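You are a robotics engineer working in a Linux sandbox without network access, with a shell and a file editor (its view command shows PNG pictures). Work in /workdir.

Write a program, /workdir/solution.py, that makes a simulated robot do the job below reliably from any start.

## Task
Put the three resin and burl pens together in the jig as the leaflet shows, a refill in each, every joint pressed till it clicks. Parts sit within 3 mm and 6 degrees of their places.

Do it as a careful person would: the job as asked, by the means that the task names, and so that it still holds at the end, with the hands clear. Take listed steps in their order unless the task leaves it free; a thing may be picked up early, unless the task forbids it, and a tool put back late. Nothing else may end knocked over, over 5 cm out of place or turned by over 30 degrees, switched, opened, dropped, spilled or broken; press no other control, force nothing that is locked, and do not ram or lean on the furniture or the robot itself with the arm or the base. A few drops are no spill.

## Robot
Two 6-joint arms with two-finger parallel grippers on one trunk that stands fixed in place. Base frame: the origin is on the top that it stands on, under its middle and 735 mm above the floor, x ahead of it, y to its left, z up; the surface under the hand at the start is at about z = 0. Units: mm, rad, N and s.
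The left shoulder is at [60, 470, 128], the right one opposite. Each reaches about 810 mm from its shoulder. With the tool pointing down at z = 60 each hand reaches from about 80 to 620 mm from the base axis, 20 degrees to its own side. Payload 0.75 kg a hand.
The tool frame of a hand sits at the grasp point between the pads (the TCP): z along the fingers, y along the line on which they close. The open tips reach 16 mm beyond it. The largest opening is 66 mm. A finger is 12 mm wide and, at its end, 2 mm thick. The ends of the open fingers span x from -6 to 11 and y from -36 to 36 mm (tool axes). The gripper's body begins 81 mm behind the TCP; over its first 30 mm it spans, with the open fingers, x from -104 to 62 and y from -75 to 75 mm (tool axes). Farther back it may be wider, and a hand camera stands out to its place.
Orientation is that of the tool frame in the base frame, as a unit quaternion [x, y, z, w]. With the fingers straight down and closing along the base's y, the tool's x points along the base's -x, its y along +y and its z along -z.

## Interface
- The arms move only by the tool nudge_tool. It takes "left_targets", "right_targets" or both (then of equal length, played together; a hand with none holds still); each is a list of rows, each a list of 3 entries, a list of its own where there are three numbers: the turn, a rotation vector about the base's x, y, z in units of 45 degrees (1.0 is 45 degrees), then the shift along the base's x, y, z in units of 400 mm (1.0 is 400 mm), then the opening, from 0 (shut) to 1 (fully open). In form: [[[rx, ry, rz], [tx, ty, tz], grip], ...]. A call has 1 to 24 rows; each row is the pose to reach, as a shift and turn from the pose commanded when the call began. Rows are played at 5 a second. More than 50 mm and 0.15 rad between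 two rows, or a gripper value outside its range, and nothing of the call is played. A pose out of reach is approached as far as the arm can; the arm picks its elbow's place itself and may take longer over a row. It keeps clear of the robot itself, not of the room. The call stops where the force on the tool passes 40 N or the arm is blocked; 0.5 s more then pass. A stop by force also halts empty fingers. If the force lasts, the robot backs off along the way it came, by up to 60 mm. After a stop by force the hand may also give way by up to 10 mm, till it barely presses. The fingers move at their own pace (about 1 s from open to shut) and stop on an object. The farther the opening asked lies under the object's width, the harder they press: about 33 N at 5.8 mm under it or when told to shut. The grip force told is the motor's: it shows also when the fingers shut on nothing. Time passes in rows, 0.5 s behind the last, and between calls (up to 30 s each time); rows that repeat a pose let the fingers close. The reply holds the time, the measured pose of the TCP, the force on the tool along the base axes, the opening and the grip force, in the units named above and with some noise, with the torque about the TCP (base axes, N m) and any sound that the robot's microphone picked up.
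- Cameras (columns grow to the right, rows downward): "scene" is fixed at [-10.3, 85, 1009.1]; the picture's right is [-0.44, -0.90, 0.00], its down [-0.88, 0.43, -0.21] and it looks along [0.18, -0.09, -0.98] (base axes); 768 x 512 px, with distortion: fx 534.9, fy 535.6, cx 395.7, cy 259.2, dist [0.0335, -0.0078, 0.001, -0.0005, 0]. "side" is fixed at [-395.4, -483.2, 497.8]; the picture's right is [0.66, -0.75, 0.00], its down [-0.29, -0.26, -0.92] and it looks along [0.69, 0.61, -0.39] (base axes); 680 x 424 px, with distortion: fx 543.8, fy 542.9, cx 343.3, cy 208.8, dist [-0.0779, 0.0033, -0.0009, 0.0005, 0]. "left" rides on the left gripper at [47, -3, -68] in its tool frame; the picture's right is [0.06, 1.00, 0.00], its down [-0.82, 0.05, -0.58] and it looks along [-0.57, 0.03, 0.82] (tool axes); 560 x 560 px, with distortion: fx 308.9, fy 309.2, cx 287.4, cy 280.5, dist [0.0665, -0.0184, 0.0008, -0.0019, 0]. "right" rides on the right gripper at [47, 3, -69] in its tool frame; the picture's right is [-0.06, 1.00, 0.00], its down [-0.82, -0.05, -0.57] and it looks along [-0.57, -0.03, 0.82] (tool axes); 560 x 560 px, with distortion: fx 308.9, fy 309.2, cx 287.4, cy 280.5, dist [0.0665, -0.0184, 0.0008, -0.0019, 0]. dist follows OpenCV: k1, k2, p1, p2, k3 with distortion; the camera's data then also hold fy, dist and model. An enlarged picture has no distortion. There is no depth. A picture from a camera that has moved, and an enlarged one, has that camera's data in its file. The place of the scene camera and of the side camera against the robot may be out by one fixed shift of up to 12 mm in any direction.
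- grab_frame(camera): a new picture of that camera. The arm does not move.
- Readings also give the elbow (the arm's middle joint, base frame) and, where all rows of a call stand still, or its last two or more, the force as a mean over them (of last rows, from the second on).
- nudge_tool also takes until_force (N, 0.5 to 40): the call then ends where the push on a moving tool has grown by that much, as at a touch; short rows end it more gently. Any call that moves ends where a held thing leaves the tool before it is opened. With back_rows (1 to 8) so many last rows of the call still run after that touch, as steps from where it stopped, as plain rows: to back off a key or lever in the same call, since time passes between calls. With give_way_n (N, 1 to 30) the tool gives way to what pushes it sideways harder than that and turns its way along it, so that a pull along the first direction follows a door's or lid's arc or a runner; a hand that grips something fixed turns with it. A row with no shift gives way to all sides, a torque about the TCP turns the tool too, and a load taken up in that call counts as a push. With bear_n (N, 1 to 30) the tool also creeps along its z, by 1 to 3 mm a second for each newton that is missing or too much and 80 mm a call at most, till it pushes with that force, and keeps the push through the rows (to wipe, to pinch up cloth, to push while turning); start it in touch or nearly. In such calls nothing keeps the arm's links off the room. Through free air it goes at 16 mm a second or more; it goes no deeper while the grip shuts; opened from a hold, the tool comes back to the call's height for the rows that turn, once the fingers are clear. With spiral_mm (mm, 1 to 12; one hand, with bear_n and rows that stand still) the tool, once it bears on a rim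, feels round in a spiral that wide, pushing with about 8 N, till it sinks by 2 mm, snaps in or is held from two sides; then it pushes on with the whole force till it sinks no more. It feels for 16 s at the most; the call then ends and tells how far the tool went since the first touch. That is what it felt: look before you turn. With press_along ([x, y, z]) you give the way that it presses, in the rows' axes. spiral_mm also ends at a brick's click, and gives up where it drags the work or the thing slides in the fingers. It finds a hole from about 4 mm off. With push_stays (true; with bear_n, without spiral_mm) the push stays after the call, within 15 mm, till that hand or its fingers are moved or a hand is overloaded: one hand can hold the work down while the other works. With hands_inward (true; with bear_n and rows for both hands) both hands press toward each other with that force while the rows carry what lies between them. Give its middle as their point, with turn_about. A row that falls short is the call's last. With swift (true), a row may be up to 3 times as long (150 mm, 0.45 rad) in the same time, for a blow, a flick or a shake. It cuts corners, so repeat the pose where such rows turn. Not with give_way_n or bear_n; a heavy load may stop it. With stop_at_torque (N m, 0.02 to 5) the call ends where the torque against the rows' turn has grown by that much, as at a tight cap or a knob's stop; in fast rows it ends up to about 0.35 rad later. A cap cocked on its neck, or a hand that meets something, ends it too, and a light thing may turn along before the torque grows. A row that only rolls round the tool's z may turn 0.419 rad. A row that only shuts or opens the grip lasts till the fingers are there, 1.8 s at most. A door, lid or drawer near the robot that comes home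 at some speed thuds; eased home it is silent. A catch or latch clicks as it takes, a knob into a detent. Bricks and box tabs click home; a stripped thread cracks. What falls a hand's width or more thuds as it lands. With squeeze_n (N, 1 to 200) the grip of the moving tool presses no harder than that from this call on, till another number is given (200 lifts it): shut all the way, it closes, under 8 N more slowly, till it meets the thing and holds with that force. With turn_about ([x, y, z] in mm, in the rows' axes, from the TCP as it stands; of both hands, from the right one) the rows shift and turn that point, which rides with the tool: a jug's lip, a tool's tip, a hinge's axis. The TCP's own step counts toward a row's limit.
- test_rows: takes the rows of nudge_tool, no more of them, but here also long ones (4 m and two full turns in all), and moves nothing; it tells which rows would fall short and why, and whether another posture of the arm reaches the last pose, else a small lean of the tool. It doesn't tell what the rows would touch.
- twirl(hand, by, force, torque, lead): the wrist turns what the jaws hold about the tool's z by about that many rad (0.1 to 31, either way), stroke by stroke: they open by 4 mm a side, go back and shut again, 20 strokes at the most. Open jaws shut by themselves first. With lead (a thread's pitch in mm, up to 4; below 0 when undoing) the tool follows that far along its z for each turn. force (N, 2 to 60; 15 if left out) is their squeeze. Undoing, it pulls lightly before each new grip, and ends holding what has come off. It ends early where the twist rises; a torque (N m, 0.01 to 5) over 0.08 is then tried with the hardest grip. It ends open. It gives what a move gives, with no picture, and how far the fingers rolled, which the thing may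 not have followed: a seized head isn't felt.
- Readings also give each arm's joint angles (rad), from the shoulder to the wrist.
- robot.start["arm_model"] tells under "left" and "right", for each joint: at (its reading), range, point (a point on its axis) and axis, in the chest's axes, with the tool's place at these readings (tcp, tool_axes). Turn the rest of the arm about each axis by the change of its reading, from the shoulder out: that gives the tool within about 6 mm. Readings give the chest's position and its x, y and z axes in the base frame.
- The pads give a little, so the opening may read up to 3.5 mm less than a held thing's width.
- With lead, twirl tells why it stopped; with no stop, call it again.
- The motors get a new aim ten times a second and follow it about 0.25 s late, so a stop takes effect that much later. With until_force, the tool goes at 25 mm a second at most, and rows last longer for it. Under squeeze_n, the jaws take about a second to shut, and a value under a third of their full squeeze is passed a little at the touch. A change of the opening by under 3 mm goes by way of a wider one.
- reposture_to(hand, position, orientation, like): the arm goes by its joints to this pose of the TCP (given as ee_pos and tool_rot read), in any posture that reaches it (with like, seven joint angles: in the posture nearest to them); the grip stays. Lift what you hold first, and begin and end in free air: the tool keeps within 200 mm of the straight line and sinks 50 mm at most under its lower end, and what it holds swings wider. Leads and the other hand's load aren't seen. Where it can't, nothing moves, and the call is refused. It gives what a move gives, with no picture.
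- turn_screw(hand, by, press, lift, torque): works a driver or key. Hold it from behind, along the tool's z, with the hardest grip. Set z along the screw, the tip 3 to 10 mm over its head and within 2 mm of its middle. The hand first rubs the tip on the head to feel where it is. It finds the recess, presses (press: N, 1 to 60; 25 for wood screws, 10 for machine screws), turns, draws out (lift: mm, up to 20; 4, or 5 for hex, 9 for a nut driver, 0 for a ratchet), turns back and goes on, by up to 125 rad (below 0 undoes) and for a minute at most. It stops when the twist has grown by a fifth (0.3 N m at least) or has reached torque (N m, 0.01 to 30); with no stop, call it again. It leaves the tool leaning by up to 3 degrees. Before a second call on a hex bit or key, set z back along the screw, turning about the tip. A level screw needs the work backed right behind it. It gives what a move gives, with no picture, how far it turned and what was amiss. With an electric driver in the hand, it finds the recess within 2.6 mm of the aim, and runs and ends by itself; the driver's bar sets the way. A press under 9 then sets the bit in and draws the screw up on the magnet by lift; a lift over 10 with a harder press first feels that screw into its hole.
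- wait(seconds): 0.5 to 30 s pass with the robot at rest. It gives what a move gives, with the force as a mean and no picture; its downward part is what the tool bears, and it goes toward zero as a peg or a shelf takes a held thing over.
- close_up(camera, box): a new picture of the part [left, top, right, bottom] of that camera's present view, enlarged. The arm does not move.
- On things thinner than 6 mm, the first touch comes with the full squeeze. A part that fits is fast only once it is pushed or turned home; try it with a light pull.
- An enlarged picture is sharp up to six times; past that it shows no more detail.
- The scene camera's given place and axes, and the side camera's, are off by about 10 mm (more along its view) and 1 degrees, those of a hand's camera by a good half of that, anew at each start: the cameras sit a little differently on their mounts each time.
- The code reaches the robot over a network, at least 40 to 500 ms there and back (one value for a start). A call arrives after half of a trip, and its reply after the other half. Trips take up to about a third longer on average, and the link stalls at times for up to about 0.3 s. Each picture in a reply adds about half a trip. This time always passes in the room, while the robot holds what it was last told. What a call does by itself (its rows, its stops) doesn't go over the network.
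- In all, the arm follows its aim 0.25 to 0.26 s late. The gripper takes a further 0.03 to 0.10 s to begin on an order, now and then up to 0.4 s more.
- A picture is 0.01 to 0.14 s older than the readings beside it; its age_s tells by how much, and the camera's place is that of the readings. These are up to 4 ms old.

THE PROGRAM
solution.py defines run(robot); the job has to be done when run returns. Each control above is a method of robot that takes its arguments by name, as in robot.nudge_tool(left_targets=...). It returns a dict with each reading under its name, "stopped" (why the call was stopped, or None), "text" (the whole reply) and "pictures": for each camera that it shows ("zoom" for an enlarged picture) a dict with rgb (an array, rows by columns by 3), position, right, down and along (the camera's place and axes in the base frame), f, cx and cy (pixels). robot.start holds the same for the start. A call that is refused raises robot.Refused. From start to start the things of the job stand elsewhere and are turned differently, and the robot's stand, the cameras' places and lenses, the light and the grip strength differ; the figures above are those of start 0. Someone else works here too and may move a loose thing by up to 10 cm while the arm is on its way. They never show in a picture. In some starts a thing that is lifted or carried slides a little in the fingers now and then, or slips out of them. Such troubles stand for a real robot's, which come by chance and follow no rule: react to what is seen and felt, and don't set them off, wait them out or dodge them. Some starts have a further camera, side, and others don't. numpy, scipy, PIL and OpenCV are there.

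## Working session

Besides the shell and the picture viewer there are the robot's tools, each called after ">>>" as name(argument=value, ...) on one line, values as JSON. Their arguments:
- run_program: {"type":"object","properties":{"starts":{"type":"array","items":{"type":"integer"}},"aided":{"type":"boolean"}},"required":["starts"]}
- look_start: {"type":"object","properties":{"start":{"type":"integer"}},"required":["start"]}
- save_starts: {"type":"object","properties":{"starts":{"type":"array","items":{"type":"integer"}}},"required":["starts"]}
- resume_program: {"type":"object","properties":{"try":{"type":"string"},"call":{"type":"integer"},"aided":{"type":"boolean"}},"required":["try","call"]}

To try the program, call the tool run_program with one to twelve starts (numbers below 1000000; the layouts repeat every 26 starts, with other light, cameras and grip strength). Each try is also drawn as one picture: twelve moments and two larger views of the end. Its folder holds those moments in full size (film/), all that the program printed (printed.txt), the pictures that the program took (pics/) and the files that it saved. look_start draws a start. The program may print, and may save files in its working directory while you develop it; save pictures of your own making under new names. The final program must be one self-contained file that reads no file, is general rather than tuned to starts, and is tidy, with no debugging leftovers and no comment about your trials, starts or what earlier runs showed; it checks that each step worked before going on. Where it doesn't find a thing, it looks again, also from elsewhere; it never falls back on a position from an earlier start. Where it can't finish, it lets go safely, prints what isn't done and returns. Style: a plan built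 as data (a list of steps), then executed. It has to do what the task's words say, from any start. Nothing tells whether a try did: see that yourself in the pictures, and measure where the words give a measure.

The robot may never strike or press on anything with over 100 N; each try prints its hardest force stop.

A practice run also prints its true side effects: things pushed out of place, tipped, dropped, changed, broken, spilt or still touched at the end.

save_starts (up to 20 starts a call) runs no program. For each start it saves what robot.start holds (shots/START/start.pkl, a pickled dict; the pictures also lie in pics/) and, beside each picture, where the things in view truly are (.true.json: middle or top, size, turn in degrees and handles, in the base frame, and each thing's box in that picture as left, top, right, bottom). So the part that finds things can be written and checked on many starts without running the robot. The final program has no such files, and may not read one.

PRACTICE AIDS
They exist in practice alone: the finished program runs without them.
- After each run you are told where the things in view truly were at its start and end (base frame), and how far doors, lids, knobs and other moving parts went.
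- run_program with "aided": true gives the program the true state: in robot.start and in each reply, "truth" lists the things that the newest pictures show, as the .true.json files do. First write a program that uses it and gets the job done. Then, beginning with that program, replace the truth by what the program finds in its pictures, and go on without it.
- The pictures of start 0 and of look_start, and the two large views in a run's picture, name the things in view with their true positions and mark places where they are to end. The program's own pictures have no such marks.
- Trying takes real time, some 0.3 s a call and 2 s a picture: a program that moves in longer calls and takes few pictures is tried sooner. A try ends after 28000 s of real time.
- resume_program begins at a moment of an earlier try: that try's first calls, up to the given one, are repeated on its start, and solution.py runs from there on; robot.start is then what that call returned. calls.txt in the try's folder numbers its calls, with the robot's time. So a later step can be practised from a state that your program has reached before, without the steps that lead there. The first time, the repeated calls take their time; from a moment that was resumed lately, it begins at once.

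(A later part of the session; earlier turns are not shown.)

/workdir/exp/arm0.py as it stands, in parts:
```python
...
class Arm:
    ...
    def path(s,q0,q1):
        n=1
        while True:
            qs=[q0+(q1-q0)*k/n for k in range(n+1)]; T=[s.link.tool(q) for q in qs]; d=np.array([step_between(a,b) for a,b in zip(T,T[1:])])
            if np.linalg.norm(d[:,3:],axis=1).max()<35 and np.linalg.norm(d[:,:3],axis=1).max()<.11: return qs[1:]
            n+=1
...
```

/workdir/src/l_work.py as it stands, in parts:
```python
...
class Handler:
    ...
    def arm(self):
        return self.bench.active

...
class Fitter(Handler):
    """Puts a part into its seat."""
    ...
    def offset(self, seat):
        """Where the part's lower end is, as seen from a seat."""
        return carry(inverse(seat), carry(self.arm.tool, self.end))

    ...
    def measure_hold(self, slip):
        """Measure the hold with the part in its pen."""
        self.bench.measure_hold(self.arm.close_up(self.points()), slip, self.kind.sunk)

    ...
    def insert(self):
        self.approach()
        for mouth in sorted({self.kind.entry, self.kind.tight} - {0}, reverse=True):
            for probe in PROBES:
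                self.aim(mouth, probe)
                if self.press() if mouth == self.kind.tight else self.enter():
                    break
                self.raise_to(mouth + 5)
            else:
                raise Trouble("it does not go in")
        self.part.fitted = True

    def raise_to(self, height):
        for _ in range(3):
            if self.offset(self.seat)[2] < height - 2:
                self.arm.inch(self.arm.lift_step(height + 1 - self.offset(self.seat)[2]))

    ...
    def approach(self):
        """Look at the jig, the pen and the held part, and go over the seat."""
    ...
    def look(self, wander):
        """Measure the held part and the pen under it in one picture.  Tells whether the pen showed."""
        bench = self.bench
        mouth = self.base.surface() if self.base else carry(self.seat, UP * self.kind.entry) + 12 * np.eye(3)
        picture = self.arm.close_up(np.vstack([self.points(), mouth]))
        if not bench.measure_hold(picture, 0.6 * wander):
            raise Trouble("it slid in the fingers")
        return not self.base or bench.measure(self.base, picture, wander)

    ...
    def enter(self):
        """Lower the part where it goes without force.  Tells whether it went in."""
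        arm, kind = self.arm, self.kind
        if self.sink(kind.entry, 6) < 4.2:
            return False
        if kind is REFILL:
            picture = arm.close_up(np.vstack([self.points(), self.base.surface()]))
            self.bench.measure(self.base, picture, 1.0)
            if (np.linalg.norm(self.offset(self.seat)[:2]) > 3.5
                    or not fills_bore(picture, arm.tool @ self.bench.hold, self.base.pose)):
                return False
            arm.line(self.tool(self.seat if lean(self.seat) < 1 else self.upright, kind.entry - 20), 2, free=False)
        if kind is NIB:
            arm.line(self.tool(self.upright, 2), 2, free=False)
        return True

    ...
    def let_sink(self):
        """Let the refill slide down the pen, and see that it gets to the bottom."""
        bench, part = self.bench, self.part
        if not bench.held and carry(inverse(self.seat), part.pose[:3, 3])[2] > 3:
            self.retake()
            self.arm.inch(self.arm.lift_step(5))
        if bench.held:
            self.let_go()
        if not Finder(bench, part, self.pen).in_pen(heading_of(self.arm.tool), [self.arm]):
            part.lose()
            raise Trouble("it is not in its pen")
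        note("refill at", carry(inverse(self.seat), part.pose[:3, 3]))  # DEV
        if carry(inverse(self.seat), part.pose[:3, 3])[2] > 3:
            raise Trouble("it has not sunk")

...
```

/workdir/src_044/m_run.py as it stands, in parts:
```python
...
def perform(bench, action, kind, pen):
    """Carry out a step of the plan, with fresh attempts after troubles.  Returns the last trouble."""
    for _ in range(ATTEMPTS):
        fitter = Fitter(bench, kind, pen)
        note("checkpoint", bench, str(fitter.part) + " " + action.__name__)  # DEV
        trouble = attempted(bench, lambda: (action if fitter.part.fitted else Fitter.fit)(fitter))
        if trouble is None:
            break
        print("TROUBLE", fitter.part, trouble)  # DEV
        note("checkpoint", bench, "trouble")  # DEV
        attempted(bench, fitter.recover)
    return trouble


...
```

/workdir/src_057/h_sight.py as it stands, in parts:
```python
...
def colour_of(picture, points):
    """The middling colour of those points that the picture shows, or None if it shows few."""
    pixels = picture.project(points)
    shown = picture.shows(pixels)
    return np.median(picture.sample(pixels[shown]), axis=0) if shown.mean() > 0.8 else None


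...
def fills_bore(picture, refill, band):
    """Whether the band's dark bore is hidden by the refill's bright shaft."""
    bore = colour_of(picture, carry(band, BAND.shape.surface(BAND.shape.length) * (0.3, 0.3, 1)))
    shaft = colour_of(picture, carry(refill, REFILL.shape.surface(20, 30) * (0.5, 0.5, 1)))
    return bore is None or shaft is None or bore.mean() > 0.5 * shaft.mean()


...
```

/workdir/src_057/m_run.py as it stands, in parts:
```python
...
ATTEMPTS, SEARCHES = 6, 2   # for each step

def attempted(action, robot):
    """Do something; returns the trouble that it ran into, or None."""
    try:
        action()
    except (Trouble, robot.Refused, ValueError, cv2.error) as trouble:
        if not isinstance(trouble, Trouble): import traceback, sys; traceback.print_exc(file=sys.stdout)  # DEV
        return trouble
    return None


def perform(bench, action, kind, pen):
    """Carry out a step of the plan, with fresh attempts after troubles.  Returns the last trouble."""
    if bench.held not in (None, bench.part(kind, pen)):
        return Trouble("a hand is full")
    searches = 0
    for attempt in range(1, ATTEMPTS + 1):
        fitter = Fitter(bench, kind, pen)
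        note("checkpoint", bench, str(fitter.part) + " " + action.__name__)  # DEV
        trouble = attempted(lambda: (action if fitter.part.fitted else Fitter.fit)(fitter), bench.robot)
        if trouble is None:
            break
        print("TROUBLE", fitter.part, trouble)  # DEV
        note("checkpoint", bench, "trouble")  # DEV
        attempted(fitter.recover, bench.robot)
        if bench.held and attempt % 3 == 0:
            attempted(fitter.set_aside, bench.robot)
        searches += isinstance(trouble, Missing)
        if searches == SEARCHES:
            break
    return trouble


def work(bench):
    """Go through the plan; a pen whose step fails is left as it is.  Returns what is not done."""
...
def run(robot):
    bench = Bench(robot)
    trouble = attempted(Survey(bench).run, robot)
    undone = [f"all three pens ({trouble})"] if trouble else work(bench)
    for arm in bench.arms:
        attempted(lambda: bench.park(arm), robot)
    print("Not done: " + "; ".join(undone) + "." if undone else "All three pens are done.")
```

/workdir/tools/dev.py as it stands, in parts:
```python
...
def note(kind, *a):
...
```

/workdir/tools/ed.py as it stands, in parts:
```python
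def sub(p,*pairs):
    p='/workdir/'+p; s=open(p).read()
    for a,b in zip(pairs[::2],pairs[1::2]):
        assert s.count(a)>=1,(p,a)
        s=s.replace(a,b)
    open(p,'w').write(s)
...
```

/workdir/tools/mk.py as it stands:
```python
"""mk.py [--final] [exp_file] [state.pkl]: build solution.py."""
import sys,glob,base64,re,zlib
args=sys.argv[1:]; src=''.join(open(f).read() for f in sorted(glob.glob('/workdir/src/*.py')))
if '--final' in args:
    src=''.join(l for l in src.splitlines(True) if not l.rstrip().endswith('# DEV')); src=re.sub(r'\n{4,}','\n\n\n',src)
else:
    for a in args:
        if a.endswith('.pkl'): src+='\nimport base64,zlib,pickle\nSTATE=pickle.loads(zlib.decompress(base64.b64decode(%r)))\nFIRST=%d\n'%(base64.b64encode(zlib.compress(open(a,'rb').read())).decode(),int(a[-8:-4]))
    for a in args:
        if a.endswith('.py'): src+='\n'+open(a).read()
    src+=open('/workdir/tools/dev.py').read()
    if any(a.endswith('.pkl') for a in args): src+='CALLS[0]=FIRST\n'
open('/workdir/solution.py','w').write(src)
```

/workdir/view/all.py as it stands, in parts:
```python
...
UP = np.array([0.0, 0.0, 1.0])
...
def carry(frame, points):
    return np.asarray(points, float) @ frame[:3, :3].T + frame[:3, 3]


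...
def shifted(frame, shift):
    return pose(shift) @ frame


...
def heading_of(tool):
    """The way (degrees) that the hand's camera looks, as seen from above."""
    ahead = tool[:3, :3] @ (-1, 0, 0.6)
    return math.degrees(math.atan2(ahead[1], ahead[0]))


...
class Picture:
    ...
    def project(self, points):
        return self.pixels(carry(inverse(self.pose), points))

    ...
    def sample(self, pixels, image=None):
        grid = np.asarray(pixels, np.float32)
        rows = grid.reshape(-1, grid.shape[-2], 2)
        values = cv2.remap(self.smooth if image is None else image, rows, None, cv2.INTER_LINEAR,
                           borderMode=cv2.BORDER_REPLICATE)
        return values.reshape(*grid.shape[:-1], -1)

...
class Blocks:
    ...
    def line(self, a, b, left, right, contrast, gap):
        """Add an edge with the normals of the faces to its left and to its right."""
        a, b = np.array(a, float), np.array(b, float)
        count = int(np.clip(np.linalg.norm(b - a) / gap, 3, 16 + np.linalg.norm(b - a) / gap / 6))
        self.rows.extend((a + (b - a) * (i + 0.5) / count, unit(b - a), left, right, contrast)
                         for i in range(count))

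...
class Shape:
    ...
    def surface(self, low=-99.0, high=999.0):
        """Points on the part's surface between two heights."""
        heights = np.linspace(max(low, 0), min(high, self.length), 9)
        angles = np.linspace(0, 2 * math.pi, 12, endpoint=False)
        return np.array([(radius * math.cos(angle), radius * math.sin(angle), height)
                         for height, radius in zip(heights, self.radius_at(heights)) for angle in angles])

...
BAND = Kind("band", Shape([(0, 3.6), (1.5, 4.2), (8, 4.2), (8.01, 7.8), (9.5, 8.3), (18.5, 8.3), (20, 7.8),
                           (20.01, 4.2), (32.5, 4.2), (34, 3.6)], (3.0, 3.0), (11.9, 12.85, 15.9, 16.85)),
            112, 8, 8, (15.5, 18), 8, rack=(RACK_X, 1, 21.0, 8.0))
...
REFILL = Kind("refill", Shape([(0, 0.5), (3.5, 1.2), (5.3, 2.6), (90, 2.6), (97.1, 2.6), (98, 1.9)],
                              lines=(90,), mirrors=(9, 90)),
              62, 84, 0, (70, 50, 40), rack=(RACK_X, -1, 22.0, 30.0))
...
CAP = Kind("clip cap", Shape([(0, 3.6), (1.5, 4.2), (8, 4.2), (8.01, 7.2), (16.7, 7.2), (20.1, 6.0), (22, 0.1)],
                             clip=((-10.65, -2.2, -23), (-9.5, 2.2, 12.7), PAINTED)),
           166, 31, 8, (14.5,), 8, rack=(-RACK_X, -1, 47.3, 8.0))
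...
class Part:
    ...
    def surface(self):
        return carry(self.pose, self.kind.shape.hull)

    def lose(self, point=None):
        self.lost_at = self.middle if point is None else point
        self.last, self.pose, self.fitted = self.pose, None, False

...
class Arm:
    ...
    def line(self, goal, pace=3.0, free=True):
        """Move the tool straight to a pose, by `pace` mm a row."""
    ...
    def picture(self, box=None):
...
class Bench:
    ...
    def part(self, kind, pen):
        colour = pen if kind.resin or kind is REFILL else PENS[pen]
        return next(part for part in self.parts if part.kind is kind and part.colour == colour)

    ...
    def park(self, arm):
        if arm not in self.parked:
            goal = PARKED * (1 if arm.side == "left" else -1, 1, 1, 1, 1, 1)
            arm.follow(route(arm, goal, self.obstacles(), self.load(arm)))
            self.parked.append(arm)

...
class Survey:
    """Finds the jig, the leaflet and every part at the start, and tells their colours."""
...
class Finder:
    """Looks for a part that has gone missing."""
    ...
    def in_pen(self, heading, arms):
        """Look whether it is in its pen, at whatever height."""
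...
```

View /workdir/view/m.png

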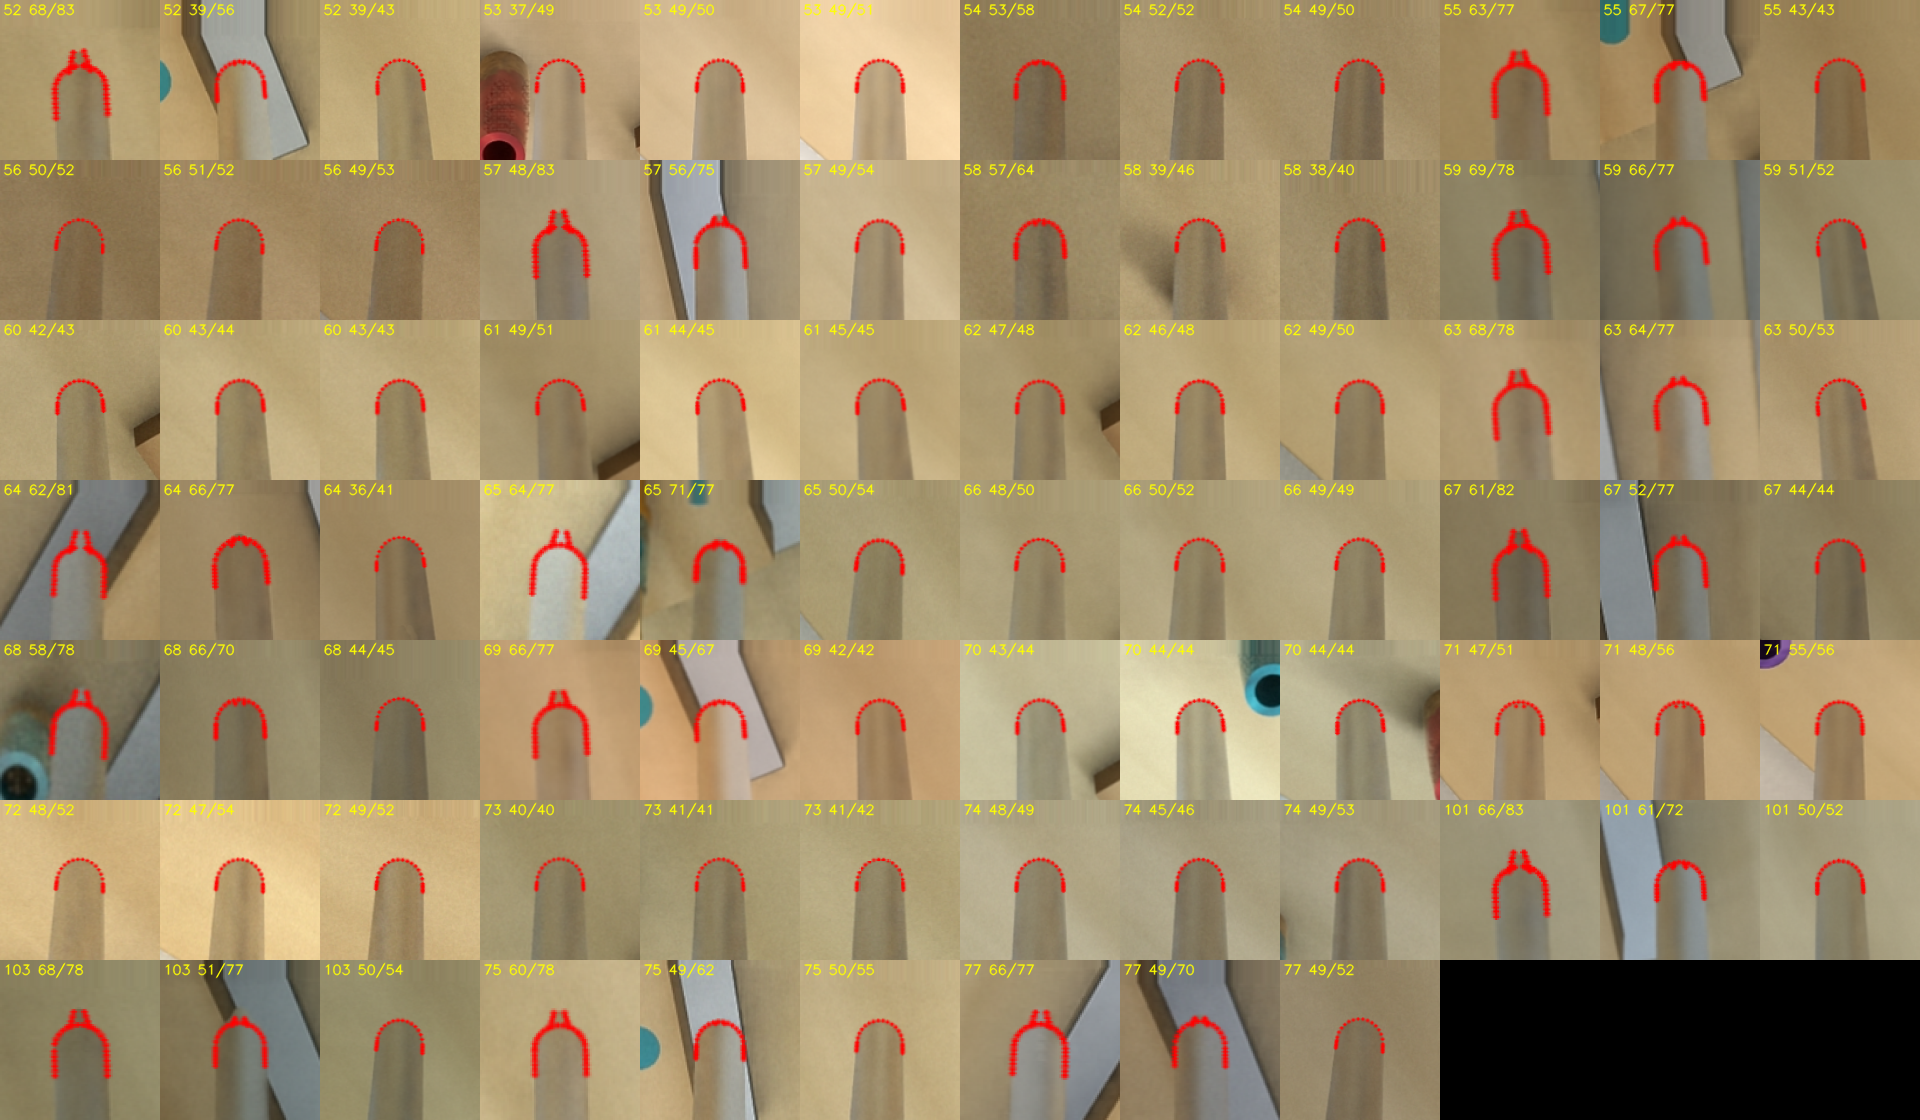

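```bash
cd /workdir && cp -r src src_059 && python3 - <<'E'
import sys; sys.path.insert(0,'tools')
from ed import *
sub('src/h_sight.py','''    bore = colour_of(picture, carry(band, BAND.shape.surface(BAND.shape.length) * (0.3, 0.3, 1)))
    shaft = colour_of(picture, carry(refill, REFILL.shape.surface(20, 30) * (0.5, 0.5, 1)))
    return bore is None or shaft is None or bore.mean() > 0.5 * shaft.mean()
''','''    def brightness(frame, points):
        return np.median(picture.sample(picture.project(carry(frame, points))), axis=0).mean()

    bore = brightness(band, BAND.shape.surface(BAND.shape.length) * (0.3, 0.3, 1))
    return bore > 0.5 * brightness(refill, REFILL.shape.surface(20, 30) * (0.5, 0.5, 1))
''')
sub('src/l_work.py','''                self.raise_to(mouth + 5)
            else:
''','''                self.raise_to(mouth + 5)
                if self.kind is REFILL:
                    self.arm.line(shifted(self.arm.tool, UP * 20), 3, free=False)
                    self.approach()
            else:
''','''        """Measure the held part and the pen under it in one picture.  Tells whether the pen showed."""
''','''        """Measure the held part and the pen under it in one picture.  Tells whether the pen showed.

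        A refill is measured only on the approach, as its tip looks much like the bore behind it.
        """
''','''        if not bench.measure_hold(picture, 0.6 * wander):
''','''        if self.kind is not REFILL and not bench.measure_hold(picture, 0.6 * wander):
''','''        if not Finder(bench, part, self.pen).in_pen(heading_of(self.arm.tool), [self.arm]):
            part.lose()
''','''        released = part.pose
        if not Finder(bench, part, self.pen).in_pen(heading_of(self.arm.tool), [self.arm]):
            part.pose = released
            part.lose()
''','''            if (np.linalg.norm(self.offset(self.seat)[:2]) > 3.5
''','''            note("fills", fills_bore(picture, arm.tool @ self.bench.hold, self.base.pose), self.offset(self.seat))  # DEV
            if (np.linalg.norm(self.offset(self.seat)[:2]) > 3.5
''')
sub('src/m_run.py','''def attempted(action, robot):
    """Do something; returns the trouble that it ran into, or None."""
    try:
        action()
    except (Trouble, robot.Refused, ValueError, cv2.error) as trouble:
''','''def attempted(action):
    """Do something; returns the trouble that it ran into, or None.  No error leaves the hands in the work."""
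    try:
        action()
    except Exception as trouble:
''','''(action if fitter.part.fitted else Fitter.fit)(fitter), bench.robot)''','''(action if fitter.part.fitted else Fitter.fit)(fitter))''',
'''attempted(fitter.recover, bench.robot)''','''attempted(fitter.recover)''',
'''        if bench.held and attempt % 3 == 0:
            attempted(fitter.set_aside, bench.robot)
''','''        if bench.held and attempt % (ATTEMPTS if kind in (REFILL, CAP) else 3) == 0:   # these are hard to pick up
            attempted(fitter.set_aside)
''','''attempted(Survey(bench).run, robot)''','''attempted(Survey(bench).run)''','''attempted(lambda: bench.park(arm), robot)''','''attempted(lambda: bench.park(arm))''')
E
cat tools/dev.py | head -90; grep -n "attempted" -r src tools exp/*.py | cut -c1-150; grep -h TROUBLE runs/05[348]_start*/out.txt | sort | uniq -c
```

```text
# ---- development hooks
import pickle, time
np.set_printoptions(suppress=True, linewidth=250, precision=1)
LOG = []
CALLS = [0]
def extra(r): return [x for x in r['text'].split('\n') if not x.startswith(('time','left_','right_','chest','left joints','right joints'))]
def note(kind, *a):
    if kind == 'play':
        arm, r, batch = a
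        LOG.append(dict(kind='move', hand=arm.side, call=CALLS[0], cmd=batch[-1], q=arm.q, text=r['text'], width=arm.width, tool=arm.tool))
        if extra(r) or r['stopped']: print('   ! call', CALLS[0], extra(r), r['stopped'])
    elif kind == 'picture':
        arm, p, box = a
        p.entry = dict(kind='pic', hand=arm.side, call=CALLS[0], q=arm.q, pose=p.pose, told=p.told, tool=arm.tool, width=arm.width, box=box, mount=arm.calibration.mount(), fits=[], balance=arm.balance); LOG.append(p.entry)
    elif kind == 'look':
        arm, p, m, e = a
        p.entry.update(balance=arm.balance, pose=p.pose, tool=arm.tool, mount=arm.calibration.mount())
        print(f'   look {CALLS[0]} {arm.side} {m.found}/{m.expected}', np.round(np.degrees(e[:3]), 1), np.round(e[3:], 1))
    elif kind == 'fit':
        p, name, T, m = a[:4]
        if hasattr(p, 'entry'): p.entry['fits'].append((name, T))
        print(f'   fit {CALLS[0]} {name} {m.found}/{m.expected}', T[:3, 3], 'axis', np.degrees(T[:2, 2]), *a[4:])
    elif kind == 'learn':
        LOG.append(dict(kind='learn', hand=a[0].side, call=CALLS[0], q=a[0].q, direction=a[1], trailed=a[2], moved=a[3], predicted=a[4], start=a[5]))
    elif kind == 'settle':
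        print('   settle', CALLS[0], a[0])
    elif kind == 'checkpoint':
        checkpoint(*a)
    else:
        print('  ', kind, *a)
def freeze(o, seen):
    if isinstance(o, Counted): return ('@robot',)
    if isinstance(o, Kind): return ('@kind', o.name)
    if type(o).__name__ in globals() and isinstance(globals()[type(o).__name__], type) and hasattr(o, '__dict__') and not isinstance(o, np.ndarray):
        if id(o) in seen: return ('@ref', id(o))
        seen.add(id(o))
        return ('@obj', type(o).__name__, id(o), {k: freeze(v, seen) for k, v in o.__dict__.items() if k != 'survey' and not (isinstance(o, Picture) and k in ('rgb', 'smooth', 'hidden', 'entry', 'edge_maps'))})
    if isinstance(o, dict): return {k: freeze(v, seen) for k, v in o.items()}
    if isinstance(o, list): return [freeze(v, seen) for v in o]
    if isinstance(o, tuple): return ('@tuple', [freeze(v, seen) for v in o])
    return o
def thaw(o, robot, made):
    if isinstance(o, tuple):
        if o[0] == '@robot': return robot
        if o[0] == '@kind': return next(k for k in (NIB, LONG, BAND, REFILL, SHORT, CAP) if k.name == o[1])
        if o[0] == '@ref': return made[o[1]]
        if o[0] == '@tuple': return tuple(thaw(v, robot, made) for v in o[1])
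        x = made[o[2]] = object.__new__(globals()[o[1]]); x.__dict__.update({k: thaw(v, robot, made) for k, v in o[3].items()}); return x
    if isinstance(o, dict): return {k: thaw(v, robot, made) for k, v in o.items()}
    if isinstance(o, list): return [thaw(v, robot, made) for v in o]
    return o
def checkpoint(bench, tag=''):
    pickle.dump(freeze(bench, set()), open(f'state_{CALLS[0]:04d}.pkl', 'wb')); print('== checkpoint', CALLS[0], tag, 'cpu', round(time.process_time()))
class Counted:
    def __init__(s, robot): s.robot = robot; s.start = robot.start; s.Refused = robot.Refused
    def __getattr__(s, name):
        def call(**kw):
            CALLS[0] += 1
            return getattr(s.robot, name)(**kw)
        return call
_run = run
if 'STATE' in globals():
    def _run(robot):
        global Bench
        bench = upgrade(thaw(STATE, robot, {})); Survey.run = lambda self: None
        if 'prepare' in globals(): prepare(bench)
        made = Bench
        def once(robot):
            globals()['Bench'] = made; return bench
        Bench = once
        _plain(robot)
_plain = run
def run(robot):
    import sys, traceback, io
    out, sys.stdout = sys.stdout, open('out.txt', 'w')
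    try: _run(Counted(robot))
    except Exception: traceback.print_exc(file=sys.stdout)
    finally:
        sys.stdout.close(); sys.stdout = out; pickle.dump(LOG, open('log.pkl', 'wb'))
        lines = open('out.txt').read().splitlines()
        print('\n'.join([l for l in lines if not l.startswith((' ', '=='))][-12:]))

def upgrade(bench):
    if not hasattr(bench, 'clicks'):
        bench.clicks = {pen: sum(p.kind.tight > 0 for p in bench.pen(pen)) for pen in PENS}
        for arm in bench.arms: arm.clicks = 0
        bench.active = bench.holder or next((a for a in bench.arms if a not in bench.parked), bench.arms[0])
        for p in bench.parts: p.last = None
src/m_run.py:9:def attempted(action):
src/m_run.py:27:        trouble = attempted(lambda: (action if fitter.part.fitted else Fitter.fit)(fitter))
src/m_run.py:32:        attempted(fitter.recover)
src/m_run.py:34:            attempted(fitter.set_aside)
src/m_run.py:54:    trouble = attempted(Survey(bench).run)
src/m_run.py:57:        attempted(lambda: bench.park(arm))
exp/stuck.py:3:    print("recover:", attempted(Fitter(bench, LONG, "teal").recover, bench.robot))
      1 TROUBLE black clip cap the right arm was stopped (stopped in row 8 (right hand): the held thing left the tool; the commanded pose is now the measured one)
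      3 TROUBLE black nib it sits badly in the fingers
      6 TROUBLE purple long barrel it found no way there; nothing moved
      1 TROUBLE purple long barrel it is not where it was
      2 TROUBLE purple short barrel its pen is not as it was
      6 TROUBLE red long barrel it found no way there; nothing moved
      1 TROUBLE red long barrel it is not where it was
      1 TROUBLE red long barrel no clear way for the left arm
      6 TROUBLE red short barrel it has not clicked
      6 TROUBLE teal long barrel it found no way there; nothing moved
      1 TROUBLE teal long barrel it is not where it was
      2 TROUBLE teal long barrel no clear way for the left arm
      2 TROUBLE teal short barrel no clear way for the right arm
```

```bash
cd /workdir && python3 tools/mk.py --final && python3 -c "import solution" && grep -c "note(\|DEV" solution.py; awk 'length>120' solution.py | wc -l; wc -l solution.py; python3 -m pyflakes solution.py 2>&1 | head; cp solution.py solution_final_c.py; grep -n "def insert" -A18 solution.py; sed -n '/^def attempted/,$p' solution.py
```

```text
0
0
2484 solution.py
python3.13: No module named pyflakes
2203:    def insert(self):
2204-        self.approach()
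2205-        for mouth in sorted({self.kind.entry, self.kind.tight} - {0}, reverse=True):
2206-            for probe in PROBES:
2207-                self.aim(mouth, probe)
2208-                if self.press() if mouth == self.kind.tight else self.enter():
2209-                    break
2210-                self.raise_to(mouth + 5)
2211-                if self.kind is REFILL:
2212-                    self.arm.line(shifted(self.arm.tool, UP * 20), 3, free=False)
2213-                    self.approach()
2214-            else:
2215-                raise Trouble("it does not go in")
2216-        self.part.fitted = True
2217-
2218-    def raise_to(self, height):
2219-        for _ in range(3):
2220-            if self.offset(self.seat)[2] < height - 2:
2221-                self.arm.inch(self.arm.lift_step(height + 1 - self.offset(self.seat)[2]))
def attempted(action):
    """Do something; returns the trouble that it ran into, or None.  No error leaves the hands in the work."""
    try:
        action()
    except Exception as trouble:
        return trouble
    return None


def perform(bench, action, kind, pen):
    """Carry out a step of the plan, with fresh attempts after troubles.  Returns the last trouble."""
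    if bench.held not in (None, bench.part(kind, pen)):
        return Trouble("a hand is full")
    searches = 0
    for attempt in range(1, ATTEMPTS + 1):
        fitter = Fitter(bench, kind, pen)
        trouble = attempted(lambda: (action if fitter.part.fitted else Fitter.fit)(fitter))
        if trouble is None:
            break
        attempted(fitter.recover)
        if bench.held and attempt % (ATTEMPTS if kind in (REFILL, CAP) else 3) == 0:   # these are hard to pick up
            attempted(fitter.set_aside)
        searches += isinstance(trouble, Missing)
        if searches == SEARCHES:
            break
    return trouble


def work(bench):
    """Go through the plan; a pen whose step fails is left as it is.  Returns what is not done."""
    undone = {}
    for action, kind, pen in PLAN:
        trouble = None if pen in undone else perform(bench, action, kind, pen)
        if trouble:
            undone[pen] = f"the {pen} pen, from its {kind.name} on ({trouble})"
    return list(undone.values())


def run(robot):
    bench = Bench(robot)
    trouble = attempted(Survey(bench).run)
    undone = [f"all three pens ({trouble})"] if trouble else work(bench)
    for arm in bench.arms:
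        attempted(lambda: bench.park(arm))
    print("Not done: " + "; ".join(undone) + "." if undone else "All three pens are done.")
```

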